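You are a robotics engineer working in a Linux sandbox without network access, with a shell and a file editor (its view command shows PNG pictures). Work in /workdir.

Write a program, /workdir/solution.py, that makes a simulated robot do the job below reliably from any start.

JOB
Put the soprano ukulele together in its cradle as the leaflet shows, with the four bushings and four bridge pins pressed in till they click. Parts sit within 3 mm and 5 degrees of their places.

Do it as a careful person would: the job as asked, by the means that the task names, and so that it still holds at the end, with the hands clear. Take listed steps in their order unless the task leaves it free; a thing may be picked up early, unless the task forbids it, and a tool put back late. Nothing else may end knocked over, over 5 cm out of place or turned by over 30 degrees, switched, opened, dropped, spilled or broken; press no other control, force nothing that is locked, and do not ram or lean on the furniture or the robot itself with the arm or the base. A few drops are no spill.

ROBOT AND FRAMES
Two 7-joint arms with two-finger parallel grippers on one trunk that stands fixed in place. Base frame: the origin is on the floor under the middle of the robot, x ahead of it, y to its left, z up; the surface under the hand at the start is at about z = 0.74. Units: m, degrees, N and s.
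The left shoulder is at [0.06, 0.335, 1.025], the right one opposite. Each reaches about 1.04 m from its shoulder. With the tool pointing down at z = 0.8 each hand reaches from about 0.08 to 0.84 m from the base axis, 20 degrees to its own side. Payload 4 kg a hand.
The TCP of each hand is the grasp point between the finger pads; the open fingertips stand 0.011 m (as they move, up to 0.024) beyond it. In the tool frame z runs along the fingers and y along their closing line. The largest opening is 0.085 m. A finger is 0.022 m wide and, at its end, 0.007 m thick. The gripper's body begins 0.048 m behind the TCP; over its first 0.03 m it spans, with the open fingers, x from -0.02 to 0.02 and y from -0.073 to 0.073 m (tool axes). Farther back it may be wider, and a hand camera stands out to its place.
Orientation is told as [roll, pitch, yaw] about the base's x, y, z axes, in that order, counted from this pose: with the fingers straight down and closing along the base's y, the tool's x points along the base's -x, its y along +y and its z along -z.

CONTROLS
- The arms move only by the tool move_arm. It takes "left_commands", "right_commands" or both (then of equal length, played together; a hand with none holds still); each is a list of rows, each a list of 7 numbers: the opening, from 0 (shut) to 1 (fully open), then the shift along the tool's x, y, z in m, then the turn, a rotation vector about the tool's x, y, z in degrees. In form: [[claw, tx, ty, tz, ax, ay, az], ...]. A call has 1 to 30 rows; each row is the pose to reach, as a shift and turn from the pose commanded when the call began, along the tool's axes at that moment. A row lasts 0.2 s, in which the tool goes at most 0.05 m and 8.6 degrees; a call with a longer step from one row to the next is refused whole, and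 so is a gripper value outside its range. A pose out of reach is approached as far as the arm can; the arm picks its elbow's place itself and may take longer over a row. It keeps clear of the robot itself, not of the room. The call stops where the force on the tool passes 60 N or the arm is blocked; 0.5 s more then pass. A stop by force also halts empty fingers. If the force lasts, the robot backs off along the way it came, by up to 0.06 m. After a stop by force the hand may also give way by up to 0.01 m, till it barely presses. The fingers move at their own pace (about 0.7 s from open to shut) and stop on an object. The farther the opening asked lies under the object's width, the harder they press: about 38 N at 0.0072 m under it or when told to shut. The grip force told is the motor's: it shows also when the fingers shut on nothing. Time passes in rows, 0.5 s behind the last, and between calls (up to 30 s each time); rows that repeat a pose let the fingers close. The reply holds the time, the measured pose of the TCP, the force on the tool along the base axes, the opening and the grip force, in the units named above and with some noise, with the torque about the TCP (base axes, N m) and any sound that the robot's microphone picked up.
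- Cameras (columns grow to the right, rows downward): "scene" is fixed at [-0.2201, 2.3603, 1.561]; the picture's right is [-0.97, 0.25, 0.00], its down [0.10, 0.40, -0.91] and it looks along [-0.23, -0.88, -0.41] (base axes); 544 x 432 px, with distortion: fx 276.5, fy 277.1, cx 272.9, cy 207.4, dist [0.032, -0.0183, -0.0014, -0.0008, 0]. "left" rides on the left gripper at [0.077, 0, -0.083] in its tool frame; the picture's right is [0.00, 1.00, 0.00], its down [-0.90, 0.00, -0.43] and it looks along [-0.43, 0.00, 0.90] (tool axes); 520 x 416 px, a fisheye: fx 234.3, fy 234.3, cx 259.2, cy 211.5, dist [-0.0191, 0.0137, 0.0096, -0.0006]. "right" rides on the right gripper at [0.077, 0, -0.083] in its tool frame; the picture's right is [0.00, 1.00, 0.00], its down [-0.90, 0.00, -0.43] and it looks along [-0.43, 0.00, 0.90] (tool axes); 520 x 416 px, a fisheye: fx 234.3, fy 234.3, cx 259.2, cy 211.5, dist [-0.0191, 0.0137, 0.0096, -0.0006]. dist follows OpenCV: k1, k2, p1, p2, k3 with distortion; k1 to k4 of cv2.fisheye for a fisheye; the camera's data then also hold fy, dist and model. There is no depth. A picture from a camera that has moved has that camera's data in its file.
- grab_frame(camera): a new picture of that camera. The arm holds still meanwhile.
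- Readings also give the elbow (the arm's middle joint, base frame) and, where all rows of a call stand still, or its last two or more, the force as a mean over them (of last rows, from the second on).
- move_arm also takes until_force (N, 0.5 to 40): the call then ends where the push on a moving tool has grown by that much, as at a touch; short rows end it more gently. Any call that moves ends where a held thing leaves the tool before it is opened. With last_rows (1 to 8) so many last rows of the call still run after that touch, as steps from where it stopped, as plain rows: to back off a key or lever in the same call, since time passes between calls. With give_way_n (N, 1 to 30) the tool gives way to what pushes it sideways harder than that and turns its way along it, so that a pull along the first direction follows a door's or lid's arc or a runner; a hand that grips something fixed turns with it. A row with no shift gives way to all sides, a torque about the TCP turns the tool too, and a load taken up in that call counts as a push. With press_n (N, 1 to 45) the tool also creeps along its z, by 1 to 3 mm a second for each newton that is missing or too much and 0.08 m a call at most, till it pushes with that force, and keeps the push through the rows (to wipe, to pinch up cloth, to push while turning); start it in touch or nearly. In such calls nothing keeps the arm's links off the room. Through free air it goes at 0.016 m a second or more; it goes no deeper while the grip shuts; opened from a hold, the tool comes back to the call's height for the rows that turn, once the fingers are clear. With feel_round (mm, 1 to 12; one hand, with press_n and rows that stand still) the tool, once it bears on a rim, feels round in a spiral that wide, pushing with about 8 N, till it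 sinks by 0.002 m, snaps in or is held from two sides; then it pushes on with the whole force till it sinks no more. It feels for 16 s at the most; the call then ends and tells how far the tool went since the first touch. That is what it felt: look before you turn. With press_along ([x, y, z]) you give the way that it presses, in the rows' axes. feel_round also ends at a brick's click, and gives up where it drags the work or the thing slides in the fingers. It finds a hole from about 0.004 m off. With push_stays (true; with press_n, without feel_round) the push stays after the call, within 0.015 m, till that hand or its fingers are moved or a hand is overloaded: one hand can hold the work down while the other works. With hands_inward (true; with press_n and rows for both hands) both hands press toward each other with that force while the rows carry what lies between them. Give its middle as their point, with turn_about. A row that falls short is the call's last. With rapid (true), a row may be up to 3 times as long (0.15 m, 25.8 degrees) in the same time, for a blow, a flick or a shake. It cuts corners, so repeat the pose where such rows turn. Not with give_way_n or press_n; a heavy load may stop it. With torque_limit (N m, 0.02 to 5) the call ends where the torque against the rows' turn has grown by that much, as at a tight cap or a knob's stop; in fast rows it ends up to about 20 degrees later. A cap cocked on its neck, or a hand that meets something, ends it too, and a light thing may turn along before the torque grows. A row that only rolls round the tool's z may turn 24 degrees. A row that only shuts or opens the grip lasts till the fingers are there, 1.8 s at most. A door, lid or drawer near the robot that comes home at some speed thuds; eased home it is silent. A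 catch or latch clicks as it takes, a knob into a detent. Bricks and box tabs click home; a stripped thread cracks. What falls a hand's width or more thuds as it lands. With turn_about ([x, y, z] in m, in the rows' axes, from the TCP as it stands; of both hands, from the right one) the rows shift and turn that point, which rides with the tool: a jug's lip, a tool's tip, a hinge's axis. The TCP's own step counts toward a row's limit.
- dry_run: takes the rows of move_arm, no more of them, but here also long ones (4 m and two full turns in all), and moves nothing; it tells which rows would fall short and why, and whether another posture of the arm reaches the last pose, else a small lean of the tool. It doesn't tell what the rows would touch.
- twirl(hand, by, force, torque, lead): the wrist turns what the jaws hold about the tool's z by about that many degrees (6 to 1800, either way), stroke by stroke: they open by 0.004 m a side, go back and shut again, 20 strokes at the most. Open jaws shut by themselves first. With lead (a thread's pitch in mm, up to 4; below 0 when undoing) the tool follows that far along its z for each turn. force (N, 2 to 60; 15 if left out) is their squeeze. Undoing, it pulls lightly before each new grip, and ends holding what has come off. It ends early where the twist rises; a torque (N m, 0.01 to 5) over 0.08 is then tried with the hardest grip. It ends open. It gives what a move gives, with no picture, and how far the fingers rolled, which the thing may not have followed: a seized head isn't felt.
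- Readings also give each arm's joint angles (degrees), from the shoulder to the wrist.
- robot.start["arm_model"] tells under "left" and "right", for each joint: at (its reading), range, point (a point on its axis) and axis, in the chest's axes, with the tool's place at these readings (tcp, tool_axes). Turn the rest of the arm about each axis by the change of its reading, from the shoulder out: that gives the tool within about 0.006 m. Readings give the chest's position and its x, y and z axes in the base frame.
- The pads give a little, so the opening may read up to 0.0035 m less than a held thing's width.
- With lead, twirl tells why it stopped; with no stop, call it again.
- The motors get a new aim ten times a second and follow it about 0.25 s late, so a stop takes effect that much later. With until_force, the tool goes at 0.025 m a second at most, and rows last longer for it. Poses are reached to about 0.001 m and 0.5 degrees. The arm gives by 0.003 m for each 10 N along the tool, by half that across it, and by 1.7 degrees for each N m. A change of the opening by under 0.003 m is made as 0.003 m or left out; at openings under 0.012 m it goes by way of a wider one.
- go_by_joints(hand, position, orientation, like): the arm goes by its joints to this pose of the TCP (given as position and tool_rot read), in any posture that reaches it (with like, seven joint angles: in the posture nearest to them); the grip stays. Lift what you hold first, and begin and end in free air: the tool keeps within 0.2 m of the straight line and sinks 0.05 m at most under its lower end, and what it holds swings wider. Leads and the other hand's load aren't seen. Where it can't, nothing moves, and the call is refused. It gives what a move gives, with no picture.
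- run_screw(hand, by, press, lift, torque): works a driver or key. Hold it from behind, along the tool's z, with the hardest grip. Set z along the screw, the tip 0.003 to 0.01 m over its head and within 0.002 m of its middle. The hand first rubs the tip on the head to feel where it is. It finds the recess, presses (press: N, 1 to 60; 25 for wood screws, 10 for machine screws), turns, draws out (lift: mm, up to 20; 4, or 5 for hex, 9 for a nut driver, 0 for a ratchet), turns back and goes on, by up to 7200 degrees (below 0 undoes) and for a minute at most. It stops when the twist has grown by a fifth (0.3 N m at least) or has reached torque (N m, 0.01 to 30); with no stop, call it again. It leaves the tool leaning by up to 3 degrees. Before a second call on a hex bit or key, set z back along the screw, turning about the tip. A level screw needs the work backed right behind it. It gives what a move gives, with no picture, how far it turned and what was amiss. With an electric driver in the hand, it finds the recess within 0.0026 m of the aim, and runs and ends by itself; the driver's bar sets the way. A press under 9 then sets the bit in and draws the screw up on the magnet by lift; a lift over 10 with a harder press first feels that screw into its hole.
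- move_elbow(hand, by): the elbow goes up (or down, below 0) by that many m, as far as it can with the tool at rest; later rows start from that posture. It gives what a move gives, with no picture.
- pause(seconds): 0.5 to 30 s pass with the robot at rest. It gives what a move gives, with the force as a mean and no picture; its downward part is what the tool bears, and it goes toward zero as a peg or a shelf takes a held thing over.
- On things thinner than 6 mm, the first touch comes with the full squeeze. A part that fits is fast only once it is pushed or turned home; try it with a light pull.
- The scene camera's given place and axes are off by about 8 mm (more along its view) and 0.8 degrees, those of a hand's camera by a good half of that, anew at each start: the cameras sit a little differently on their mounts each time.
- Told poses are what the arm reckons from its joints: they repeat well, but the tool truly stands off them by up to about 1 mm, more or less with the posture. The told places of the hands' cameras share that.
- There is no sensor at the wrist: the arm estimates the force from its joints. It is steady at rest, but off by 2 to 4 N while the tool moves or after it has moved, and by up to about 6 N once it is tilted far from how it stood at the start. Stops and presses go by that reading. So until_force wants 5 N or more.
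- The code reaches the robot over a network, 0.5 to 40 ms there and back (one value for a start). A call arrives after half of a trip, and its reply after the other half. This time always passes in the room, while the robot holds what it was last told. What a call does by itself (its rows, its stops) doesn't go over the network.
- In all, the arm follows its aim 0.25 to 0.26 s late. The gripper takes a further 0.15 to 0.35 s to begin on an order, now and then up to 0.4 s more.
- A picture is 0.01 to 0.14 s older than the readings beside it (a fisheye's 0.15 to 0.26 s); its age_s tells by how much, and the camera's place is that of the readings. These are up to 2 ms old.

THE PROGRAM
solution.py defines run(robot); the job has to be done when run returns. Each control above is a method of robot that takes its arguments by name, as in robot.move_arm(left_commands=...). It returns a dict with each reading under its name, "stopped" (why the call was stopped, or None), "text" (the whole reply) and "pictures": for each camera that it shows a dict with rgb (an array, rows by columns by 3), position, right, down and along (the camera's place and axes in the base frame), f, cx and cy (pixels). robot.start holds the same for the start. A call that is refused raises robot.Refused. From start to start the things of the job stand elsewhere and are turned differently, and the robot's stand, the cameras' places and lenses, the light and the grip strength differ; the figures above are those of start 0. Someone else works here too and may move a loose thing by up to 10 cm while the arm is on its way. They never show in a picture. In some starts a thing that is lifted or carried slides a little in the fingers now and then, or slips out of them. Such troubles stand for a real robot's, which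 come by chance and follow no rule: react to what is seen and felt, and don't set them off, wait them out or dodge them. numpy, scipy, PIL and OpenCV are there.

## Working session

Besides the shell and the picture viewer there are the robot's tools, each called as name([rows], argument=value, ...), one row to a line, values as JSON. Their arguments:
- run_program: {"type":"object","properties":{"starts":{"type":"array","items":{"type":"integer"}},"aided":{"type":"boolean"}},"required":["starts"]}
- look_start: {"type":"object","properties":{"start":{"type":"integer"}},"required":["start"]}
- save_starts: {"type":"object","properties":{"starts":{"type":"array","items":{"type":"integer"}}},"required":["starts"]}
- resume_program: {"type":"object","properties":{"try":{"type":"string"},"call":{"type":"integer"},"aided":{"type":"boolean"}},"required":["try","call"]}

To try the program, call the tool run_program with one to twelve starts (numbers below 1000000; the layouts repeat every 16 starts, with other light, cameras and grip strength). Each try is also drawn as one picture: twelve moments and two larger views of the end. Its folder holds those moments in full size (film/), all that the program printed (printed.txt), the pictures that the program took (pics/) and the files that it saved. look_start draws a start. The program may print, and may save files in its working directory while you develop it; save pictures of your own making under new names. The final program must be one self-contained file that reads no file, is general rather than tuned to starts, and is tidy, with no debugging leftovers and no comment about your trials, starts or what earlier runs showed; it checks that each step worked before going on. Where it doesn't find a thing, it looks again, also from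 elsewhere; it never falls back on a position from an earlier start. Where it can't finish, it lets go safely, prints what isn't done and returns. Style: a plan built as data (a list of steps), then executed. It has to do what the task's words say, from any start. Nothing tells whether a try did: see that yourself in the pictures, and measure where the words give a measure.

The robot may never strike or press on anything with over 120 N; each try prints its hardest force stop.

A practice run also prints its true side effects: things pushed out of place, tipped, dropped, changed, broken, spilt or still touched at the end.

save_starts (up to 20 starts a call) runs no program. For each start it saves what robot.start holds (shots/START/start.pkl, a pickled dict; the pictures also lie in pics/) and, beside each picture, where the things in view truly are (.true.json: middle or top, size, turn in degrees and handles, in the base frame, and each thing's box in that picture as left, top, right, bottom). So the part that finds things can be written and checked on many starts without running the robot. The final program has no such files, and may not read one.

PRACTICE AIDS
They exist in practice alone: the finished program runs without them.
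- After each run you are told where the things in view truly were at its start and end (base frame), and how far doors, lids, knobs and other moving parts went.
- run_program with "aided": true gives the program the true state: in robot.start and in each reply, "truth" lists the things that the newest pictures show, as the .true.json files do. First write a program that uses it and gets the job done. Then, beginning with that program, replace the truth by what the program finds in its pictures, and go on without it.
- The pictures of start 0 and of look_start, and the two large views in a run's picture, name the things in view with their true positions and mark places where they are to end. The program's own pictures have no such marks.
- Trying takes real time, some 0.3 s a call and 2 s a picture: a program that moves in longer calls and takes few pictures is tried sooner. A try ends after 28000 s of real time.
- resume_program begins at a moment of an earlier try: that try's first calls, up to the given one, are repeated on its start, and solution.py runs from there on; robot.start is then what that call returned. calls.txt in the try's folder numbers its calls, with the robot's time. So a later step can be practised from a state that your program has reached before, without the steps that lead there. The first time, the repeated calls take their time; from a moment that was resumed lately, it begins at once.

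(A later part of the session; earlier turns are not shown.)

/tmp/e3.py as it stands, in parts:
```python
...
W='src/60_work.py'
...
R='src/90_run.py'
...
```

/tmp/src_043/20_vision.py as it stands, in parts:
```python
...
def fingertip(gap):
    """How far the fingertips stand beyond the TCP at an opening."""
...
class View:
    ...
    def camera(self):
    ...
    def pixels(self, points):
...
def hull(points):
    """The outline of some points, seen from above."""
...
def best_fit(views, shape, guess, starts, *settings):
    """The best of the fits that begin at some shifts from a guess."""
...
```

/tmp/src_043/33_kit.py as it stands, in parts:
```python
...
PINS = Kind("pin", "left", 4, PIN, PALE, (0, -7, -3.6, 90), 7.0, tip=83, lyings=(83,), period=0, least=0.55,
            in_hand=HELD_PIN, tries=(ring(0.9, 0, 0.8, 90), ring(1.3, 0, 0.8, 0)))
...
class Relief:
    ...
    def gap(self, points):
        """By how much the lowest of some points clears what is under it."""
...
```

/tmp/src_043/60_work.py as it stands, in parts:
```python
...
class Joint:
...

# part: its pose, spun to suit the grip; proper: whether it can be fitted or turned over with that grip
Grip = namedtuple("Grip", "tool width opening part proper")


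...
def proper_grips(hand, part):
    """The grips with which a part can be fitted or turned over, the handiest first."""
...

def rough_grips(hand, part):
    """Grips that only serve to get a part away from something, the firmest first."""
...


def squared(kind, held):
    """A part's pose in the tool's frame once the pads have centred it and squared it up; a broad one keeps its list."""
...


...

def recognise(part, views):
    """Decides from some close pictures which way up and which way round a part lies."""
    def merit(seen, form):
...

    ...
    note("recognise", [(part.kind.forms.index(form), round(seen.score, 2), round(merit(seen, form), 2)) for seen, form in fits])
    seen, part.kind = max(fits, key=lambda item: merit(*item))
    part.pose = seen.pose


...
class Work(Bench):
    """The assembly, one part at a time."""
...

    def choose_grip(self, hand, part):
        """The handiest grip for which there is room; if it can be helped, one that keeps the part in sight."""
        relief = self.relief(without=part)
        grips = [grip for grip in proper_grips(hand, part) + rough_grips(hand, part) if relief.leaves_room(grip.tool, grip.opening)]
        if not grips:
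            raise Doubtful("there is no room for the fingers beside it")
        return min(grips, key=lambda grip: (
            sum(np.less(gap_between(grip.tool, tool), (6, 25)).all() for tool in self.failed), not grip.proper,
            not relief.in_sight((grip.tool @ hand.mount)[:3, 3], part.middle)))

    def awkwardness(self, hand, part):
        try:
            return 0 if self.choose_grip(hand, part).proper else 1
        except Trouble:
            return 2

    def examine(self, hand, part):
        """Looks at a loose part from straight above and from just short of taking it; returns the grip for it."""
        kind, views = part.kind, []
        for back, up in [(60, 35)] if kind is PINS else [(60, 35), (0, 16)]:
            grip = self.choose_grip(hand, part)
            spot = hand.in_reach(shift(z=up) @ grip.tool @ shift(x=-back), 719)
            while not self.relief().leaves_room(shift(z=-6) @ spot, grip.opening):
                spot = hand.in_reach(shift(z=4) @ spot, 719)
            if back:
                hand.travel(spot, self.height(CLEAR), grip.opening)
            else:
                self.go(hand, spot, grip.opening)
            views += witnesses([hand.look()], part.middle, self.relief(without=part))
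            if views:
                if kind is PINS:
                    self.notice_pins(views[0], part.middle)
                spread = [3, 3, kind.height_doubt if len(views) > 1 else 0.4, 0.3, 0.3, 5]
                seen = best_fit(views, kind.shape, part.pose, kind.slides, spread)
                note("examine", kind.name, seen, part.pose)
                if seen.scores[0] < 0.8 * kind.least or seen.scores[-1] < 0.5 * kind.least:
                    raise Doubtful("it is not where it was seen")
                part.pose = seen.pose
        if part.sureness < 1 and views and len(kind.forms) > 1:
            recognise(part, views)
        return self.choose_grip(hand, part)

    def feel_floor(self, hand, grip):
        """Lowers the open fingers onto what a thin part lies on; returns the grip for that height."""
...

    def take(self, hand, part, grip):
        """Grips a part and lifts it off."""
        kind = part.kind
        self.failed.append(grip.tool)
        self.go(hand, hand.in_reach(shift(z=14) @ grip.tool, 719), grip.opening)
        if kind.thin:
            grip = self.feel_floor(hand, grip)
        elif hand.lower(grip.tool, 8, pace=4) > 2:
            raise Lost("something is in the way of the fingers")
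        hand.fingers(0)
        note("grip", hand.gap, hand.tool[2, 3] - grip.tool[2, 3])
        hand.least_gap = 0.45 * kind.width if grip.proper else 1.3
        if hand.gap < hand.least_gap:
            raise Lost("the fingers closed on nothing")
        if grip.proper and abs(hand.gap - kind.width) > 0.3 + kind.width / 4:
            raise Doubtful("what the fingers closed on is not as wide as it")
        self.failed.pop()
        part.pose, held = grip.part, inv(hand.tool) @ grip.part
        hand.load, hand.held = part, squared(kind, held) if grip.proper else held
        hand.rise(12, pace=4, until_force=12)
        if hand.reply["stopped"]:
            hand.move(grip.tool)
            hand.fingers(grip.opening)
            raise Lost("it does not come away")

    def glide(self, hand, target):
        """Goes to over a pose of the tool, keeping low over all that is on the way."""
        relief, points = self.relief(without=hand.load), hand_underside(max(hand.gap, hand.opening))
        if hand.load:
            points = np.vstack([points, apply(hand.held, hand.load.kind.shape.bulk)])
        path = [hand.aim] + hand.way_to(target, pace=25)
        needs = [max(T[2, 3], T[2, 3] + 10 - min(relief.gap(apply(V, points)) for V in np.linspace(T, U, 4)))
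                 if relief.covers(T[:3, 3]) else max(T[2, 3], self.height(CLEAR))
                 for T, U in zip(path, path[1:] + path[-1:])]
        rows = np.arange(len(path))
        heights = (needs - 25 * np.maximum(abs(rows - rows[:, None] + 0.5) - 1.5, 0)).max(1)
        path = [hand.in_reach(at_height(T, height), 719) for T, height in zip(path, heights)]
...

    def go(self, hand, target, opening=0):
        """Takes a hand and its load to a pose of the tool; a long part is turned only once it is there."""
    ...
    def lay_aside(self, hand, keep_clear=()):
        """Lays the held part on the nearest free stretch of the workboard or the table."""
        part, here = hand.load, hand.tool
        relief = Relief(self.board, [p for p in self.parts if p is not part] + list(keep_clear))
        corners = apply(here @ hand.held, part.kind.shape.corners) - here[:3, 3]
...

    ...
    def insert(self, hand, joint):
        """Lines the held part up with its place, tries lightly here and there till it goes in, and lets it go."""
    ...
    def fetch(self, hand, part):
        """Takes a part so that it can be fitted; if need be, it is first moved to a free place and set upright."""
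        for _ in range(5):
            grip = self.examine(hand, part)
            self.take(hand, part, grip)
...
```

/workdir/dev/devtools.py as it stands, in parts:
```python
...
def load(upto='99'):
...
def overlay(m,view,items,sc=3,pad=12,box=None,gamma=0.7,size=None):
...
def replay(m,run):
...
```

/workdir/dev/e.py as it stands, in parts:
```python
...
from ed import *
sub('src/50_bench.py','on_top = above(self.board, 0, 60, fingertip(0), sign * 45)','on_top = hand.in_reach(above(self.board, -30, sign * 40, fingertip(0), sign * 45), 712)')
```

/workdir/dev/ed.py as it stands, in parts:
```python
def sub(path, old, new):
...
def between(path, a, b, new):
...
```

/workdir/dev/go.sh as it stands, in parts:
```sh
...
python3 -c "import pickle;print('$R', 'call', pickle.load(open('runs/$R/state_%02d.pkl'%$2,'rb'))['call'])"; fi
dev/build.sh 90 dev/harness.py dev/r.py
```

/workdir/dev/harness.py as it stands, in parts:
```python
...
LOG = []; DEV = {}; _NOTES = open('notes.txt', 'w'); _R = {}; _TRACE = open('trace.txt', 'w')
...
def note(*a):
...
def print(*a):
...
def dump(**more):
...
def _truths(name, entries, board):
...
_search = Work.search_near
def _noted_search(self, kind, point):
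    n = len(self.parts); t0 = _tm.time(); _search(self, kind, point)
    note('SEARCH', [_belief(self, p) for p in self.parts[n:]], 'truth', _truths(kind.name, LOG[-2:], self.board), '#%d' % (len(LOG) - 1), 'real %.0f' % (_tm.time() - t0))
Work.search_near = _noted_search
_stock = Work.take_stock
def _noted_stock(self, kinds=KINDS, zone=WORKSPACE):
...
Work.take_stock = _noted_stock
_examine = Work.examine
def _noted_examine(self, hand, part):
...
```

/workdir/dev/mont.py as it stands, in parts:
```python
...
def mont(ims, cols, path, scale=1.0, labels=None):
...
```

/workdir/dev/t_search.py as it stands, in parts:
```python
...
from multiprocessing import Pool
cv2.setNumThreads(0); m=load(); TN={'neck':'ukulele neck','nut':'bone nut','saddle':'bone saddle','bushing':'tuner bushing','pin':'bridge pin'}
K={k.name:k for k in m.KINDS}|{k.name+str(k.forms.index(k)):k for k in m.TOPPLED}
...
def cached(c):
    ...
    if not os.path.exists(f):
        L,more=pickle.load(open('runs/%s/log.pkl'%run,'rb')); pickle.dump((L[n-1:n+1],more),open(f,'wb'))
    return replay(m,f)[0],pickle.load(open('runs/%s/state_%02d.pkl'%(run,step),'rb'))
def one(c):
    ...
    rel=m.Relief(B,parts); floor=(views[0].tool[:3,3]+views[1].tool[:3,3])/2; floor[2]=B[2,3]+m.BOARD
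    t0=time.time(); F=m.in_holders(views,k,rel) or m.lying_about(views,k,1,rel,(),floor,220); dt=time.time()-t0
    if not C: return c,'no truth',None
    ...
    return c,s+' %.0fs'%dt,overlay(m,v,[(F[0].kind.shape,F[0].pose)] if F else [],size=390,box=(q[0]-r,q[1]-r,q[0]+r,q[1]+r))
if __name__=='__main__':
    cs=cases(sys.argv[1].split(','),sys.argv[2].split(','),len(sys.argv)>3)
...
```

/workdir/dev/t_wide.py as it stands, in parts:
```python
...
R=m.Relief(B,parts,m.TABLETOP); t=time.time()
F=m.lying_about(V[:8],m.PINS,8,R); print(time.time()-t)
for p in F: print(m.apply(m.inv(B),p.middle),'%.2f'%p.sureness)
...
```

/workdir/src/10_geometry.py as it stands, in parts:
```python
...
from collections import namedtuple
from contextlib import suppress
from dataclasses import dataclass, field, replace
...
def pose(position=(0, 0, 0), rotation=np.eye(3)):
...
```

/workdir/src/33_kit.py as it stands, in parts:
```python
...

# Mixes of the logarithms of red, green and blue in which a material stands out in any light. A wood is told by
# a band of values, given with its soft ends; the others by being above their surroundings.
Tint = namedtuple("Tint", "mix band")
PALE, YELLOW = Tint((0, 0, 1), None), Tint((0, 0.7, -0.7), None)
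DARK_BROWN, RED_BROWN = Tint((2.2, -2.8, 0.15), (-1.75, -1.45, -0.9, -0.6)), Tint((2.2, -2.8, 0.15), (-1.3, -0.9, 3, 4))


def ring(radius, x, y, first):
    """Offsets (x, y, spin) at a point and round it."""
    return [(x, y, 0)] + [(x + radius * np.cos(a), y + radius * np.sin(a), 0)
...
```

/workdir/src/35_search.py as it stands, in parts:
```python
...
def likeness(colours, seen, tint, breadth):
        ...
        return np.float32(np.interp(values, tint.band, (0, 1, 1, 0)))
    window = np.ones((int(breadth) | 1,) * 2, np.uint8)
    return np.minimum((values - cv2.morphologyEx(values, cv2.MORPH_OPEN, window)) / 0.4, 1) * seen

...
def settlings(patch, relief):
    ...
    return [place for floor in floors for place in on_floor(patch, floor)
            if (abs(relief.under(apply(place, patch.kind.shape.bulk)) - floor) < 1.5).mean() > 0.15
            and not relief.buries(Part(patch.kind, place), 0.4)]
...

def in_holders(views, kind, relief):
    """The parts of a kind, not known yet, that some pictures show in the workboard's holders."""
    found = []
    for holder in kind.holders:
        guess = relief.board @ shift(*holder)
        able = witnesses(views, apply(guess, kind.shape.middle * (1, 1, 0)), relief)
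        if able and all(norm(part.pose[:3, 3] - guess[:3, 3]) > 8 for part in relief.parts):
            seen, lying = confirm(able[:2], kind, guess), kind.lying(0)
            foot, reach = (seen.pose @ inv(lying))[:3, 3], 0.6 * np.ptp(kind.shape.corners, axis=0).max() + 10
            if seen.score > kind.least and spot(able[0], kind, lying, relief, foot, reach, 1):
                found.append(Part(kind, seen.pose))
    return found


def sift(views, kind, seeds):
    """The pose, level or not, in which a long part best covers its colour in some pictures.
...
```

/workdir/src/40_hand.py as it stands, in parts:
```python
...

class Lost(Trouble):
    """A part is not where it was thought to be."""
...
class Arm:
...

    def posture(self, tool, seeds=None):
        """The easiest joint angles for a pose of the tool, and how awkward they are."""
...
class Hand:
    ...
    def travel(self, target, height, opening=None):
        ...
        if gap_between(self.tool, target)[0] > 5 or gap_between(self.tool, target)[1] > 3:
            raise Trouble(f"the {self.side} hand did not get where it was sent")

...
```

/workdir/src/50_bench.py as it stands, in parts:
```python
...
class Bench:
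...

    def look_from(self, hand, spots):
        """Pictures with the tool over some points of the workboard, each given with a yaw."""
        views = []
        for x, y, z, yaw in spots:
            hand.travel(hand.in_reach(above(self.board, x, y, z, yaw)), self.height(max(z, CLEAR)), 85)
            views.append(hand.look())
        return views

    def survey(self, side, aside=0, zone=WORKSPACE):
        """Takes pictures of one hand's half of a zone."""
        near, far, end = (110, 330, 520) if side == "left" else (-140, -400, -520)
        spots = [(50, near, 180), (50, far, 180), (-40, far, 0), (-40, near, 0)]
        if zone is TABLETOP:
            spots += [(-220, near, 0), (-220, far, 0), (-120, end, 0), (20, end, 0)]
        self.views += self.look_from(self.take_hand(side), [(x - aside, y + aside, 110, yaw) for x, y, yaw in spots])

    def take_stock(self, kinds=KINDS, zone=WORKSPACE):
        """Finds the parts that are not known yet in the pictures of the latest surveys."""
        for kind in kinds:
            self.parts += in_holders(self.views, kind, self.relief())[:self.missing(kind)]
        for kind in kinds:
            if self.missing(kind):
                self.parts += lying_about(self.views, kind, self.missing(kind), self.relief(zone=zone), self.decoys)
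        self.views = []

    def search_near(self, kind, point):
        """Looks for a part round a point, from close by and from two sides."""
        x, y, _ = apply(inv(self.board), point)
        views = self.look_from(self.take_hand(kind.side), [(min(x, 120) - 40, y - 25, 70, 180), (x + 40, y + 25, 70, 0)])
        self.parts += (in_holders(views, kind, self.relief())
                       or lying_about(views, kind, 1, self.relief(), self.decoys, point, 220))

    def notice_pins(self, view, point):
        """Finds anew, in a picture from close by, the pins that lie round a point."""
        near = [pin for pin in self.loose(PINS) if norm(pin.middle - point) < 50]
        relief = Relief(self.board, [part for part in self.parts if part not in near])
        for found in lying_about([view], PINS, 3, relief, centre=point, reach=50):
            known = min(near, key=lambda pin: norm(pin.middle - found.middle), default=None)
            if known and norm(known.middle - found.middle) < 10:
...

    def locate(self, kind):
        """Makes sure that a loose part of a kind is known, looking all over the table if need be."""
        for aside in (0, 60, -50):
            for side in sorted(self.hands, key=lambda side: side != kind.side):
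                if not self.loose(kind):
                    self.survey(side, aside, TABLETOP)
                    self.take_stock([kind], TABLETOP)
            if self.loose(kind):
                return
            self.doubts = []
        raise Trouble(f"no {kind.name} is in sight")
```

```bash
cd /workdir; sed -i 's/floor) < 1.5).mean() > 0.15/floor) < 1.5).mean() > 0.08/' src/35_search.py; cat > dev/t_stock.py <<'E'
"""replays the first surveys: t_stock.py RUNS"""
import sys,re,glob,time,os; sys.path.insert(0,'dev')
from t_search import *
def stock(run):
    f='cache/%s_survey.pkl'%run
    if not os.path.exists(f):
        L,more=pickle.load(open('runs/%s/log.pkl'%run,'rb')); n=next(i for i,e in enumerate(L) if e['side']=='right'); pickle.dump((L[n-4:n]+L[n+4:n+8],more),open(f,'wb'))
    V,_=replay(m,f); st=pickle.load(open('runs/%s/state_06.pkl'%run,'rb'))
    w=m.Work.__new__(m.Work); w.board=st['board']; w.parts=[]; w.doubts=[]; w.views=V; t0=time.time(); w.take_stock(); s='%-12s %2.0fs '%(run,time.time()-t0)
    for k in m.KINDS:
        T={tuple(t['centre']):t for v in V for t in v.entry['truth'] if t['name']==TN.get(k.name,k.name)}
        if w.missing(k): s+=' MISSING %s'%k.name
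        for p in w.loose(k):
            d,t=min(((p.middle-np.array(c)*1000,t) for c,t in T.items()),key=lambda i:m.norm(i[0]))
            if m.norm(d)>4 or p.kind is not k or (p.sureness<1 and k is not m.PINS) or p.sureness<0.3: s+=' [%s%d %s %.2f ang %s/%d]'%(k.name,k.forms.index(p.kind),d.round(),p.sureness,m.Rotation.from_matrix(p.pose[:3,:3]).as_euler('yxz',degrees=True).round(1),t['tilt'])
    return s
if __name__=='__main__':
    runs=[f.split('/')[1] for r in sys.argv[1].split(',') for f in sorted(glob.glob('runs/%s*/state_06.pkl'%r))]
    with Pool(2) as P: print('\n'.join(P.map_async(stock,runs,1).get(570)))
E
export OMP_NUM_THREADS=1; time python3 dev/t_stock.py 039,041
cat > /tmp/t6.py <<'E'
import sys,time; sys.path.insert(0,'dev')
from t_search import *
rows={}
for f in sorted(glob.glob('runs/041*/log.pkl'))[:8]:
    V,more=replay(m,f); B=pickle.load(open(f.replace('log','state_06'),'rb'))['board']; rel=m.Relief(B,[])
    for k in (m.NUTS,m.SADDLES,m.BUSHINGS,m.BRIDGES):
        for h in k.holders:
            g=B@m.shift(*h); c=m.apply(g,k.shape.middle)
            for v in m.witnesses(V,m.apply(g,k.shape.middle*(1,1,0)),rel):
                if not 150<m.norm(v.camera[:3,3]-c)<330 or v.gap<80 or v.entry['n']<4: continue
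                there=any(m.norm(np.array(t['centre'])*1000-c)<5 for t in v.entry['truth'])
                P=m.spot(v,k,k.lying(0),rel,(g@m.inv(k.lying(0)))[:3,3],0.6*np.ptp(k.shape.corners,axis=0).max()+10,1)
                rows.setdefault((k.name,there),[]).append(P[0][0] if P else 0)
for k,r in sorted(rows.items()): print(k,len(r),np.percentile(r,[0,5,50,95,100]))
E
python3 /tmp/t6.py
```

```text
039_start1   12s 
039_start10  21s  [neck0 [ 1. -0. -2.] 0.79 ang [ 1.4  4.6 95.7]/4]
039_start11  14s 
039_start2   20s  [neck0 [-0.  1. -2.] 0.70 ang [ 0.8  4.7 89.4]/4] MISSING pin
039_start3   13s 
039_start4   14s  [pin0 [ 103. -594.   53.] 0.38 ang [  0.   83.  -90.6]/84]
039_start6   11s 
039_start7   19s  [neck0 [-1.  0. -1.] 0.77 ang [ -0.3   4.5 -83. ]/4]
041_start0   13s  [neck0 [ 0.  1. -1.] 0.72 ang [ -1.9   4.6 -84.8]/4]
041_start11  12s 
041_start12   9s 
041_start13  13s 
041_start14  11s 
041_start15  10s 
041_start2   17s  [neck0 [-0.  0. -1.] 0.70 ang [ 0.7  4.8 89.3]/4]
041_start4   11s 
041_start5   15s  [neck0 [-1. -0.  0.] 0.70 ang [  -0.3    4.7 -179.6]/4]
041_start7   16s  [neck0 [-1.  0. -2.] 0.77 ang [ -0.8   4.6 -83. ]/4]
041_start8   12s 
041_start9    7s 
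('bridge', False) 27 [0. 0. 0. 0. 0.]
('bridge', True) 16 [0.6  0.6  0.66 0.83 0.84]
('bushing', False) 49 [0.  0.  0.  0.  0.6]
('bushing', True) 64 [0.55 0.56 0.65 0.69 0.7 ]
('nut', False) 6 [0.   0.06 0.24 0.4  0.45]
('nut', True) 8 [0.74 0.74 0.8  0.84 0.85]
('saddle', False) 73 [0.24 0.3  0.5  0.73 0.81]
('saddle', True) 32 [0.43 0.46 0.62 0.82 0.83]
real	2m17.323s
user	4m25.582s
sys	0m5.361s
```

```bash
cd /workdir; python3 - <<'E'
s=open('/tmp/t6.py').read()
s=s.replace("+10,1)\n","+10,3); P=[p for p in P if m.norm((p[1]-g)[:2,3])<6]\n").replace("[:8]","[:6]")
open('/tmp/t6.py','w').write(s)
E
python3 /tmp/t6.py; cat > /tmp/t7.py <<'E'
import sys,time; sys.path.insert(0,'dev')
from t_search import *
ims=[]
for run in ('039_start4','039_start2'):
    V,_=replay(m,'cache/%s_survey.pkl'%run); st=pickle.load(open('runs/%s/state_06.pkl'%run,'rb')); B=st['board']
    parts=[m.Part(K[a],P,f) for a,P,f in st['parts']]; rel=m.Relief(B,[p for p in parts if p.kind is not m.PINS])
    print('old',[m.apply(m.inv(B),p.middle).round() for p in parts if p.kind is m.PINS])
    T={tuple(t['centre']) for v in V for t in v.entry['truth'] if t['name']=='bridge pin'}; print('truth',[m.apply(m.inv(B),np.array(c)*1000).round() for c in T])
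    for p in m.lying_about(V,m.PINS,5,rel):
        print(m.apply(m.inv(B),p.middle).round(),round(p.sureness,2)); v=m.witnesses(V,p.middle,rel)[0]; q=v.pixels(p.middle).astype(int).clip(30,(489,385))
        ims.append(overlay(m,v,[(m.PIN,p.pose)],size=300,box=(q[0]-30,q[1]-30,q[0]+30,q[1]+30)))
mont(ims,5,'v/a.png')
E
python3 /tmp/t7.py
```

```text
('bridge', False) 25 [0. 0. 0. 0. 0.]
('bridge', True) 12 [0.   0.33 0.65 0.82 0.84]
('bushing', False) 49 [0. 0. 0. 0. 0.]
('bushing', True) 48 [0.56 0.57 0.65 0.68 0.69]
('nut', False) 6 [0.   0.   0.   0.24 0.24]
('nut', True) 6 [0.74 0.74 0.8  0.83 0.83]
('saddle', False) 69 [0.   0.   0.   0.   0.32]
('saddle', True) 24 [0.   0.06 0.6  0.81 0.83]
old [array([-59., 337., -66.]), array([-108.,  293.,  -65.]), array([ 39., 307., -66.]), array([-116.,  263.,  -65.])]
truth [array([-107.,  292.,  -66.]), array([-58., 336., -66.]), array([ 40., 306., -66.]), array([-115.,  263.,  -66.])]
[-59. 337. -66.] 0.49
[-108.  293.  -65.] 0.46
[ 39. 307. -66.] 0.44
[ 143. -288.  -13.] 0.38
[-116.  263.  -65.] 0.36
old [array([-87., 181., -51.]), array([ 64., 234., -51.]), array([-121.,  194.,  -66.])]
truth [array([-70., 306., -63.]), array([ 64., 233., -50.]), array([-86., 180., -50.]), array([-120.,  195.,  -63.])]
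[-87. 181. -51.] 0.68
[ 64. 234. -51.] 0.66
[-121.  194.  -66.] 0.38
```

View /workdir/v/a.png

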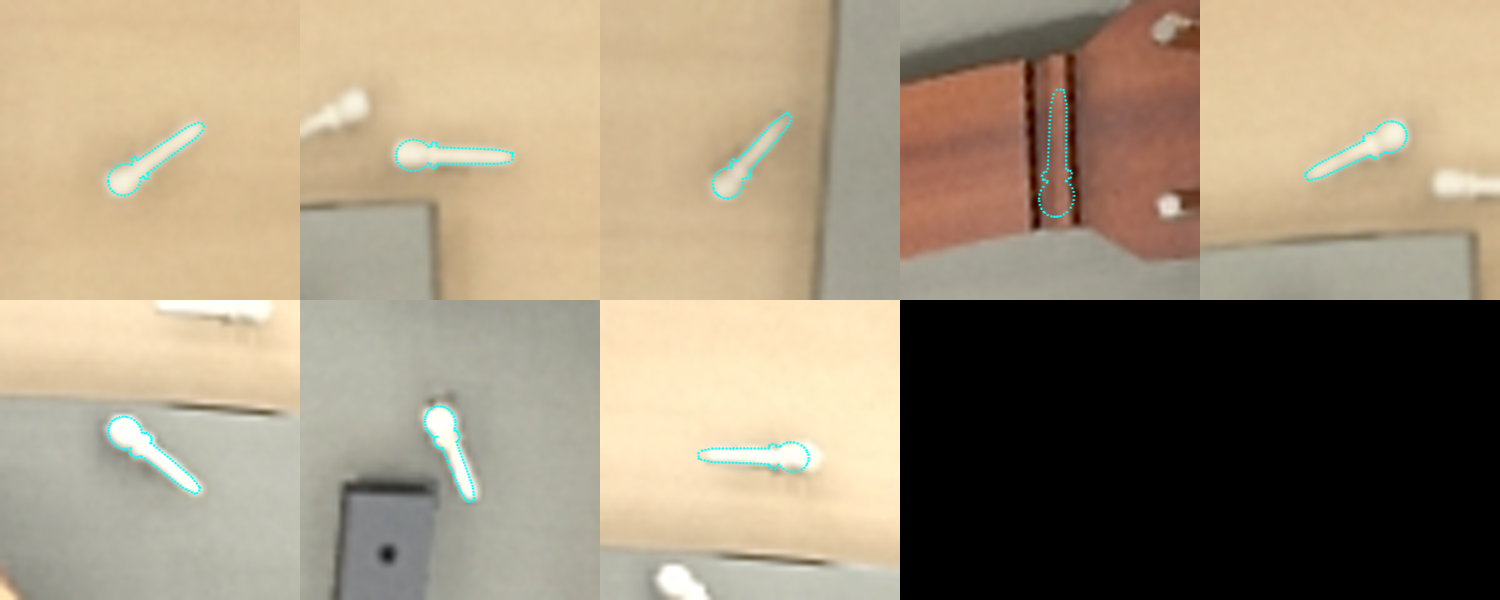

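```bash
cd /workdir; python3 - <<'E'
import sys; sys.path.insert(0,'dev')
from ed import *
between('src/33_kit.py','# Mixes of the logarithms','def ring(','''# Mixes of the logarithms of red, green and blue in which a material stands out in any light. A wood is told by
# a band of values, given with its soft ends; the others by being above a least value and their surroundings.
Tint = namedtuple("Tint", "mix least band", defaults=(0, None))
PALE, YELLOW = Tint((0, 0, 1), least=4.25), Tint((0, 0.7, -0.7))
DARK_BROWN = Tint((2.2, -2.8, 0.15), band=(-1.75, -1.45, -0.9, -0.6))
RED_BROWN = Tint((2.2, -2.8, 0.15), band=(-1.3, -0.9, 3, 4))


''')
sub('src/35_search.py','''    window = np.ones((int(breadth) | 1,) * 2, np.uint8)
''','''    values, window = np.maximum(values, tint.least), np.ones((int(breadth) | 1,) * 2, np.uint8)
''')
between('src/35_search.py','def in_holders','def sift','''def in_holders(views, kind, relief):
    """The parts of a kind that some pictures show in the workboard's holders."""
    found = []
    for holder in kind.holders:
        guess = relief.board @ shift(*holder)
        able = witnesses(views, apply(guess, kind.shape.middle * (1, 1, 0)), relief)
        seen = able and confirm(able[:2], kind, guess)
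        if seen and seen.score > kind.least:
            found.append(Part(kind, seen.pose))
    return found


''')
between('src/50_bench.py','    def look_from','    def notice_pins','''    def look_from(self, hand, spots):
        """Pictures with the tool over some points of the workboard, each given with a yaw, or as near as it gets."""
        views = []
        for x, y, z, yaw in spots:
            with suppress(Short):
                hand.travel(hand.in_reach(above(self.board, x, y, z, yaw)), self.height(max(z, CLEAR)), 85)
            views.append(hand.look())
        return views

    def survey(self, side, aside=0, zone=WORKSPACE):
        """Takes pictures of one hand's half of a zone."""
        near, far, end, outward = (110, 330, 520, 40) if side == "left" else (-140, -400, -520, -40)
        spots = [(50, near, 180), (50, far, 180), (-40, far, 0), (-40, near, 0)]
        if zone is TABLETOP:
            spots += [(-220, near, 0), (-220, far, 0), (-120, end, outward), (20, end, outward)]
        self.views += self.look_from(self.take_hand(side), [(x - aside, y + aside, 110, yaw) for x, y, yaw in spots])

    def take_stock(self):
        """Finds the parts in the pictures of the surveys."""
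        for kind in KINDS:
            self.parts += in_holders(self.views, kind, self.relief())
        for kind in KINDS:
            if self.missing(kind):
                self.parts += lying_about(self.views, kind, self.missing(kind), self.relief())
        self.views = []

    def search_near(self, kind, point):
        """Looks for a part round a point, from two sides and, unless it shows plainly, from farther round."""
        x, y, _ = apply(inv(self.board), point)
        hand, views = self.take_hand(kind.side), []
        for spots in ([(-40, -25, 180), (40, 25, 0)], [(0, 130, 0), (0, -130, 0)]):
            views += self.look_from(hand, [(min(x + dx, 80 if yaw else 190), y + dy, 70, yaw) for dx, dy, yaw in spots])
            found = lying_about(views, kind, 1, self.relief(), self.decoys, point, 220)
            if found and found[0].sureness > 0.4:
                break
        self.parts += found

''')
between('src/50_bench.py','    def locate',None,'''    def locate(self, kind):
        """Makes sure that a loose part of a kind is known; one that can roll is looked for all over the table."""
        zone = WORKSPACE if kind.period else TABLETOP
        for aside in (0, 60, -50):
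            for side in sorted(self.hands, key=lambda side: side != kind.side):
                if not self.loose(kind):
                    self.survey(side, aside, zone)
                    self.parts += lying_about(self.views, kind, self.missing(kind), self.relief(zone=zone), self.decoys)
                    self.views = []
            if self.loose(kind):
                return
            self.doubts = []
        raise Trouble(f"no {kind.name} is in sight")
''')
sub('src/40_hand.py','''class Lost(Trouble):''','''class Short(Trouble):
    """A hand did not get where it was sent."""


class Lost(Trouble):''')
sub('src/40_hand.py','raise Trouble(f"the {self.side} hand did not get','raise Short(f"the {self.side} hand did not get')
sub('dev/t_search.py','F=m.in_holders(views,k,rel) or m.lying_about','F=m.lying_about')
between('dev/harness.py','_stock = Work.take_stock','_examine =','''_locate = Work.locate
def _noted_locate(self, kind):
    n = len(self.parts); k = len(LOG)
    try: _locate(self, kind)
    finally:
        if len(LOG) > k: note('STOCK', [_belief(self, p) for p in self.parts[n:]], 'truth', _truths(kind.name, LOG[k:], self.board), '#%d' % (len(LOG) - 1))
Work.locate = _noted_locate
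''')
sub('dev/harness.py',"n = len(self.parts); t0 = _tm.time(); _search(self, kind, point)","n = len(self.parts); k = len(LOG); t0 = _tm.time(); _search(self, kind, point)")
sub('dev/harness.py',"_truths(kind.name, LOG[-2:], self.board), '#%d' % (len(LOG) - 1), 'real","_truths(kind.name, LOG[k:], self.board), '#%d' % (k + 1), 'views', len(LOG) - k, 'real")
sub('dev/t_stock.py',"t0=time.time(); w.take_stock()","t0=time.time()\n    if len(sys.argv)>2: m.in_holders=lambda *a:[]\n    w.take_stock()")
sub('dev/t_stock.py',"(p.sureness<1 and k is not m.PINS)","(p.sureness<1 and k is not m.PINS and len(sys.argv)<3)")
E
export OMP_NUM_THREADS=1; time python3 dev/t_search.py 041,043 bridge,saddle,nut,pin,bushing | cut -c1-150; time python3 dev/t_stock.py 039 noholders
```

```text
18 cases
041_start0    pin       # 74 truth [ 60. 249. -47.] yaw  147 tilt 120 | 0 off [-0. -0.  4.] yaw   77 tilt  83 sure 0.51  1s
041_start11   bushing   # 56 truth [  -8. -387.  -51.] yaw   52 tilt   0 | 2 off [-1.  1. -1.] yaw   -1 tilt   0 sure 0.65  1s
041_start11   pin       # 91 truth [144. 306. -64.] yaw  168 tilt  90 | 0 off [-1.  2. -1.] yaw   77 tilt  83 sure 0.37  1s
041_start5    bridge    # 70 truth [139. 239. -43.] yaw    0 tilt   0 | 0 off [-0.  2. -1.] yaw    0 tilt   0 sure 0.58  15s
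041_start5    pin       # 88 truth [ 33. 183. -52.] yaw  -66 tilt  90 | 0 off [-1.  2. -1.] yaw -154 tilt  83 sure 0.52  1s
041_start7    bridge    # 66 truth [  1. 108.   5.] yaw    0 tilt   0 | 0 off [ 1. -1. -1.] yaw    0 tilt   0 sure 0.51  13s
041_start9    nut       # 31 truth [  71. -364.  -50.] yaw    1 tilt   0 | 0 off [ 0. -0.  1.] yaw    0 tilt   0 sure 0.91  1s
043_start3    nut       # 73 truth [  71. -364.  -49.] yaw   -1 tilt   0 | 0 off [ 0. -0. -1.] yaw   -1 tilt   0 sure 0.87  2s
043_start3    bridge    # 84 truth [ 50. 205. -50.] yaw  179 tilt 180 | 2 off [-1. -1. -0.] yaw   -1 tilt   0 sure 0.78  11s
043_start3    saddle    #112 truth [-36. 175. -53.] yaw  168 tilt  90 | 1 off [-2. -1. -1.] yaw  162 tilt   0 sure 0.50  2s
043_start4    nut       #147 truth [  75. -372.  -52.] yaw  -71 tilt  90 | 1 off [-1.  1.  0.] yaw   10 tilt   0 sure 0.86  1s
043_start4    bridge    #162 truth [139. 239. -43.] yaw    0 tilt   0 | 0 off [-1.  0.  1.] yaw    0 tilt   0 sure 0.61  12s
043_start4    bridge    #166 truth [122. 228. -43.] yaw    0 tilt   0 | 0 off [-1.  0.  0.] yaw   -0 tilt   0 sure 0.69  12s
043_start4    bridge    #173 truth [  0. 108.   4.] yaw    0 tilt   0 | 0 off [-1.  1.  0.] yaw    0 tilt   0 sure 0.58  11s
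043_start4    saddle    #183 truth [-18. 167. -38.] yaw   19 tilt  27 | NONE 2s
043_start9    nut       # 79 truth [ 102. -392.  -49.] yaw   -1 tilt   0 | 0 off [-0. -1. -1.] yaw   -1 tilt   0 sure 0.89  1s
043_start9    bridge    # 93 truth [-42. 123.   5.] yaw    0 tilt   0 | 0 off [ 1. -1. -0.] yaw   -1 tilt   0 sure 0.51  12s
043_start9    saddle    #131 truth [-43. 147.   6.] yaw   -1 tilt   0 | 0 off [ 1. -1. -0.] yaw   -1 tilt   0 sure 0.78  2s
1 bad of 18
039_start1   81s 
039_start10  84s 
039_start11  86s 
039_start2   86s  [bushing2 [ 0.  1. -2.] 0.45 ang [-0.   0.   0.2]/0]
039_start3   98s 
039_start4   90s 
039_start6   86s  [bushing1 [ 0. -3. -3.] 0.41 ang [-0.  -0.   1.3]/0]
039_start7   90s  [nut0 [-153.  624.   -2.] 0.68 ang [-0.   0.  -0.3]/0] [saddle1 [ 70.  83. -15.] 0.23 ang [ -0.    0.  179.7]/0] [bushing2 [-0.  0. -2.] 0.52 ang [-0. -0.  0.]/0] [bushing2 [-0.  1. -2.] 0.50 ang [-0.  -0.  -0.1]/0] [bushing1 [0. 1. 0.] 0.44 ang [ -0.    0.  -85.7]/0] [pin0 [ 289. -590.   18.] 0.39 ang [  0.   83.  -91.7]/83] [pin0 [-4. -0. -3.] 0.31 ang [ -0.   83.  -99.1]/90]
real	0m58.117s
user	1m42.802s
sys	0m1.949s

real	5m55.402s
user	11m16.331s
sys	0m19.344s
```

```bash
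cd /workdir; python3 - <<'E'
import sys; sys.path.insert(0,'dev')
from ed import *
sub('src/60_work.py','''# part: its pose, spun to suit the grip; proper: whether it can be fitted or turned over with that grip
Grip = namedtuple("Grip", "tool width opening part proper")
''','''# part: its pose, spun to suit the grip; proper: whether it can be fitted or turned over with that grip;
# way: how it is dragged, if the fingers are only set on it
Grip = namedtuple("Grip", "tool width opening part proper way", defaults=(False, None))
''')
between('src/60_work.py','def rough_grips','def squared','''def pitched(frame, point, pitch, opening):
    """The tool pitched over, with the lowest edge of its fingertips at a point of a level frame."""
    return above(frame, *point) @ turn(Y, pitch) @ shift(9 * np.sign(pitch), 0, -fingertip(opening))


def round_about(part, step):
    """Level frames at a part's middle, one for every so many degrees: (degrees off its axes, frame, its bulk there)."""
    for yaw in range(0, 360, step):
        frame = pose(part.middle) @ turn(Z, heading(part.pose[:, 0]) + yaw)
        yield min(yaw % 90, -yaw % 90), frame, apply(inv(frame) @ part.pose, part.kind.shape.bulk)


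def rough_grips(part):
    """Grips that only serve to get a part away from something, the firmest first."""
    grips = []
    for pitch, (skew, frame, bulk) in product(PITCHES, round_about(part, 90 if part.kind.period else 15)):
        end = max(bulk[:, 0].max() + (-4 if pitch else 6), 1)
        for x in np.linspace(-end, end, 3 + 2 * int(end / 10) + 4 * (pitch == 0)):
            near = bulk[abs(bulk[:, 0] - x) < 11]
            low, high = near.min(0), near.max(0)
            width, depth = high[1] - low[1], max(low[2] + (1.5 if pitch else 0.5), high[2] - 12)
            if width < 75:
                tool = pitched(frame, (x, (low[1] + high[1]) / 2, depth), pitch, width)
                grips.append((abs(pitch) / 40 + skew / 45 + 1.6 * (x / end) ** 2, Grip(tool, width, width + 6, part.pose)))
    return [grip for _, grip in sorted(grips, key=lambda item: item[0])]


def drags(part, relief):
    """Ways to draw a part out of a corner with the shut fingertips set on it, those toward the most room first."""
    bulk, shares = apply(part.pose, part.kind.shape.bulk), np.linspace(0, 1, 6)[:, None]
    surroundings = Plot(pose(part.middle), (-40, 40), (-40, 40), 4).points
    ways = [way for way in 30 * np.c_[disc(1), np.zeros(24)]
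            if (relief.gap(bulk + (shares * way)[:, None]) > min(relief.gap(bulk), 0) - 1.5).all()]
    for way in sorted(ways, key=lambda way: relief.under(surroundings + way).mean())[:6]:
        for pitch, (_, frame, points) in product(PITCHES, round_about(part, 30)):
            end = points[:, 0].max() + (-3 if pitch else 5)
            for x in (0, -end, end):
                near = points[abs(points[:, 0] - x) < (4 if pitch else 11)]
                tool = pitched(frame, (x, near[:, 1].mean(), near[:, 2].max() + 1.5 * bool(pitch)), pitch, 0)
                if all(relief.leaves_room(pose(step) @ tool, 0) for step in shares * way):
                    yield Grip(tool, 0, 0, part.pose, way=way)


''')
sub('src/60_work.py','''# part: its pose, spun''','''PITCHES = (0, 30, -25, 48, 65)      # of the tool, for getting at a part beside something

# part: its pose, spun''')
between('src/60_work.py','    def choose_grip','    def feel_floor','''    def choose_grip(self, hand, part):
        """The handiest grip that has room and has not failed; if it can be helped, one that keeps the part in sight."""
        relief = self.relief(without=part)

        def failures(grip):
            return sum(np.less(gap_between(grip.tool, tool), (6, 25)).all() for tool in self.failed)

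        def options():
            for grips in (proper_grips(hand, part), rough_grips(part)):
                roomy = [grip for grip in grips if relief.leaves_room(grip.tool, grip.opening)]
                yield from sorted(roomy, key=lambda g: not relief.in_sight((g.tool @ hand.mount)[:3, 3], part.middle))
            yield from drags(part, relief)

        for allowed in range(3):
            for grip in options():
                if failures(grip) == allowed and (grip.proper or hand.arm.reaches(grip.tool)):
                    return grip
        raise Doubtful("there is no room for the fingers beside it")

    def awkwardness(self, hand, part):
        try:
            return 0 if self.choose_grip(hand, part).proper else 1
        except Trouble:
            return 2

    def examine(self, hand, part):
        """Looks at a loose part from straight above and from just short of taking it; returns the grip for it."""
        kind, views = part.kind, []
        for back, up in [(60, 35)] if kind is PINS else [(60, 35), (0, 16)]:
            grip = self.choose_grip(hand, part)
            spot = hand.in_reach(shift(z=up) @ grip.tool @ shift(x=-back), 719)
            while not self.relief().leaves_room(shift(z=-6) @ spot, grip.opening):
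                spot = hand.in_reach(shift(z=4) @ spot, 719)
            with self.trying(grip):
                if back:
                    hand.travel(spot, self.height(CLEAR), grip.opening)
                else:
                    self.go(hand, spot, grip.opening)
            views += witnesses([hand.look()], part.middle, self.relief(without=part))
            if views:
                if kind is PINS:
                    self.notice_pins(views[0], part.middle)
                place_anew(part, views)
        if part.sureness < 1 and views and len(kind.forms) > 1:
            recognise(part, views)
        return self.choose_grip(hand, part)

    @contextmanager
    def trying(self, grip):
        """Remembers a grip if what is done for it goes wrong."""
        try:
            yield
        except Trouble:
            self.failed.append(grip.tool)
            raise

''')
between('src/60_work.py','    def take(','    def glide','''    def take(self, hand, part, grip):
        """Grips a part and lifts it off."""
        kind = part.kind
        with self.trying(grip):
            self.go(hand, hand.in_reach(shift(z=14) @ grip.tool, 719), grip.opening)
            if grip.way is not None:
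                self.drag(hand, grip)
            if kind.thin:
                grip = self.feel_floor(hand, grip)
            elif hand.lower(grip.tool, 8, pace=4) > 2:
                raise Lost("something is in the way of the fingers")
            hand.fingers(0)
            note("grip", hand.gap, hand.tool[2, 3] - grip.tool[2, 3], grip.proper, as_six(inv(self.board) @ grip.tool @ DOWN))
            hand.least_gap = 0.45 * kind.width if grip.proper else 1.3
            if hand.gap < hand.least_gap:
                raise Lost("the fingers closed on nothing")
            if grip.proper and abs(hand.gap - kind.width) > 0.3 + kind.width / 4:
                raise Doubtful("what the fingers closed on is not as wide as it")
        part.pose, held = grip.part, inv(hand.tool) @ grip.part
        hand.load, hand.held = part, squared(kind, held) if grip.proper else held
        hand.rise(12, pace=4, until_force=12)
        if hand.reply["stopped"]:
            hand.move(grip.tool)
            hand.fingers(grip.opening)
            raise Lost("it does not come away")

    def drag(self, hand, grip):
        """Sets the shut fingertips on a part and draws it along."""
        high = hand.feel(shift(z=-4) @ grip.tool)
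        hand.move(shift(z=-1.5) @ hand.tool, gain=0)
        note("drag", high - 4, hand.force, grip.way, as_six(inv(self.board) @ grip.tool @ DOWN))
        hand.move(pose(grip.way) @ hand.aim, pace=4, until_force=15, gain=0)
        note("dragged", hand.force, as_six(inv(self.board) @ hand.tool @ DOWN))
        raise Lost("it had to be drawn out of a corner")

''')
sub('src/60_work.py','''def recognise(part, views):''','''def levelled(part):
    """A part's pose were it turned about its middle to lie flat."""
    kind, flat = part.kind, turn(Z, heading(part.pose[:, 0]))
    lyings = [flat @ turn(X, tip) for tip in kind.lyings]
    lying = min(lyings, key=lambda T: gap_between(T, part.pose)[1])
    return pose(part.middle) @ lying @ pose(-kind.shape.middle)


def place_anew(part, views):
    """Finds a part in some close pictures; unless they clearly say otherwise, it is taken to lie flat."""
    kind, flat = part.kind, levelled(part)
    spread = [3, 3, kind.height_doubt if len(views) > 1 else 0.4, 0.3, 0.3, 5]
    seen = best_fit(views, kind.shape, flat, kind.slides, spread)
    if part.sureness < 1 and kind.period and (len(views) > 1 or kind.long):
        free = best_fit(views, kind.shape, part.pose, kind.slides[:3], [3, 3, 2, 5, 5, 5])
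        note("free", kind.name, free, flat)
        if free.score > seen.score + 0.07:
            seen = free
    note("examine", kind.name, seen, part.pose)
    if seen.scores[0] < 0.8 * kind.least or seen.scores[-1] < 0.5 * kind.least:
        raise Doubtful("it is not where it was seen")
    part.pose = seen.pose


def recognise(part, views):''')
sub('src/60_work.py','''    seen, part.kind = max(fits, key=lambda item: merit(*item))
''','''    seen, part.kind = max(fits, key=lambda item: merit(*item) + 0.05 * (gap_between(item[0].pose, part.pose)[1] < 90))
''')
sub('src/60_work.py','''        part, here = hand.load, hand.tool
''','''        part = hand.load
        here = levelled(replace(part, pose=hand.tool @ hand.held)) @ inv(hand.held)
''')
sub('src/60_work.py','''        for _ in range(5):
            grip = self.examine(hand, part)''','''        for _ in range(7):
            grip = self.examine(hand, part)''')
sub('src/40_hand.py','''    def posture(self''','''    def reaches(self, tool):
        """Whether it gets to a pose of the tool in a posture that is not too awkward."""
        return self.stretch(tool) < 716 and self.posture(tool)[1] < 5

    def posture(self''')
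sub('src/10_geometry.py','import suppress','import contextmanager, suppress')
E
cat dev/t_room.py; grep -n "levelled\|lay_aside" src/*.py
```

```text
import sys,time; sys.path.insert(0,'dev')
from devtools import *
from multiprocessing import Pool
m=load(); m.note=lambda *a:None
def state(run,n):
    d=pickle.load(open(glob.glob('runs/%s*/state_%02d.pkl'%(run,n))[0],'rb')); K={k.name:k for k in m.KINDS}
    w=m.Work.__new__(m.Work); w.board=d['board']; w.failed=[]; w.parts=[m.Part(K[n],T,f) for n,T,f in d['parts'] if n in K]; w.hands={}
    for k,hd in d['hands'].items():
        h=m.Hand.__new__(m.Hand); h.__dict__.update(hd); h.arm=m.Arm.__new__(m.Arm); h.arm.__dict__.update(hd['arm']); w.hands[k]=h
    return w
def trial(a):
    seed,name,step=a; rng=np.random.default_rng(seed); w=W; kind=[k for k in m.KINDS if k.name==name][0]; R=w.relief()
    while True:
        form=kind.forms[rng.integers(len(kind.forms))]
        x,y=rng.uniform(-130,200),(rng.uniform(60,330) if kind.side=='left' else rng.uniform(-480,-200))
        T=w.board@m.shift(x,y)@m.turn(m.Z,rng.uniform(0,360))@form.lying(form.lyings[0])
        pts=m.apply(T,form.shape.corners); u=R.under(pts)
        if np.ptp(u)<0.1 and (u[0]-w.board[2,3]<-50 or abs(u[0]-w.board[2,3])<0.1): break
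    p=m.Part(form,m.shift(z=u[0]-w.board[2,3])@T)
    return x,y,m.heading(p.pose[:,0]),w.awkwardness(w.hands[kind.side],p)
if __name__=='__main__':
    run,name,step,N=sys.argv[1],sys.argv[2],int(sys.argv[3]),int(sys.argv[4])
    W=state(run,step); W.parts=[p for p in W.parts if p.fitted or p.kind.name!=name]
    with Pool(8) as P: r=np.array(P.map(trial,[(s,name,step) for s in range(N)]))
    print(W.board[:3,3],np.bincount(r[:,3].astype(int)))
    R=W.relief(); im=np.uint8(np.clip((R.heights+70)*2.5,0,255)); im=cv2.cvtColor(im,cv2.COLOR_GRAY2BGR)
    for x,y,h,a in r: cv2.circle(im,tuple(np.int32((np.array([x,y])-R.CORNER)/R.CELL).tolist()),5,[(0,200,0),(0,220,255),(0,0,255)][int(a)],-1)
    y0,y1=(1300,2050) if r[0,1]>0 else (250,1000)
    cv2.imwrite('v/a.png',im[y0:y1,330:1100])
src/60_work.py:111:def levelled(part):
src/60_work.py:121:    kind, flat = part.kind, levelled(part)
src/60_work.py:300:    def lay_aside(self, hand, keep_clear=()):
src/60_work.py:303:        here = levelled(replace(part, pose=hand.tool @ hand.held)) @ inv(hand.held)
src/60_work.py:513:                self.lay_aside(hand)
src/60_work.py:528:            self.lay_aside(hand)
src/60_work.py:577:                self.lay_aside(hand, [fitted])
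```

```bash
cd /workdir; cat > dev/t_room.py <<'E'
"""t_room.py RUN kind step N [hug]: which grips parts get at random places"""
import sys,time; sys.path.insert(0,'dev')
from devtools import *
from multiprocessing import Pool
cv2.setNumThreads(0); m=load(); m.note=lambda *a:None
def state(run,n):
    d=pickle.load(open(glob.glob('runs/%s*/state_%02d.pkl'%(run,n))[0],'rb')); K={k.name:k for k in m.KINDS}
    w=m.Work.__new__(m.Work); w.board=d['board']; w.failed=[]; w.parts=[m.Part(K[n],T,f) for n,T,f in d['parts'] if n in K]; w.hands={}
    for k,hd in d['hands'].items():
        h=m.Hand.__new__(m.Hand); h.__dict__.update(hd); h.arm=m.Arm.__new__(m.Arm); h.arm.__dict__.update(hd['arm']); w.hands[k]=h
    return w
def trial(a):
    seed,name,hug=a; rng=np.random.default_rng(seed); w=W; kind=[k for k in m.KINDS if k.name==name][0]
    while True:
        form=kind.forms[rng.integers(len(kind.forms))]
        x,y=rng.uniform(-130,200),(rng.uniform(60,330) if kind.side=='left' else rng.uniform(-480,-200))
        if kind.long: y=rng.uniform(-150,100)
        T=w.board@m.shift(x,y)@m.turn(m.Z,rng.uniform(-20,20) if kind.long else rng.uniform(0,360))@form.lying(form.lyings[0])
        pts=m.apply(T,form.shape.bulk); u=R.under(pts)
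        if np.ptp(u)<0.1 and (u[0]-w.board[2,3]<-50 or abs(u[0]-w.board[2,3])<0.1):
            if not hug or max(R.under(pts+hug*d).max() for d in np.c_[m.disc(1),np.zeros(24)])>u[0]+5: break
    p=m.Part(form,m.shift(z=u[0]-w.board[2,3])@T); t0=time.time()
    try: g=w.choose_grip(w.hands[kind.side],p); r=0 if g.proper else 1 if g.way is None else 2
    except m.Trouble: r=3
    return x,y,m.heading(p.pose[:,0]),r,time.time()-t0,m.hull(m.apply(m.inv(w.board)@p.pose,form.shape.corners))
if __name__=='__main__':
    run,N,hug=sys.argv[1],int(sys.argv[3]),float(sys.argv[4]); ims=[]
    for ns in sys.argv[2].split(','):
        name,step=ns.split(':'); W=state(run,int(step)); W.parts=[p for p in W.parts if p.fitted or p.kind.name!=name]; R=W.relief()
        with Pool(2) as P: r=P.map_async(trial,[(s,name,hug) for s in range(N)],1).get(500)
        print(name,np.bincount([q[3] for q in r],minlength=4),'time',np.percentile([q[4] for q in r],[50,90,100]),flush=True)
        im=cv2.cvtColor(np.uint8(np.clip((R.heights+70)*2.5,0,255)),cv2.COLOR_GRAY2RGB)
        for q in r: cv2.polylines(im,[np.int32((q[5]-R.CORNER)/R.CELL)],True,[(0,200,0),(255,220,0),(0,150,255),(255,0,0)][q[3]],2)
        y0,y1=(800,1570) if name in('fretboard','neck') else (1280,2050) if r[0][1]>0 else (230,1000)
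        ims.append(cv2.resize(im[y0:y1,330:1100],(520,520),interpolation=cv2.INTER_AREA))
    mont(ims,3,'v/a.png')
E
OMP_NUM_THREADS=1 python3 dev/t_room.py 041_start12 fretboard:8,nut:9,bushing:11,bridge:14,saddle:15,pin:17 50 6
```

```text
fretboard [21  5 21  3] time [0.61 0.96 1.5 ]
nut [13 29  6  2] time [0.38 0.5  9.71]
bushing [27 16  2  5] time [0.12 2.27 9.22]
bridge [26 24  0  0] time [0.03 0.61 0.73]
saddle [19 29  2  0] time [0.36 0.58 0.85]
pin [ 7 42  0  1] time [0.9  1.39 7.18]
```

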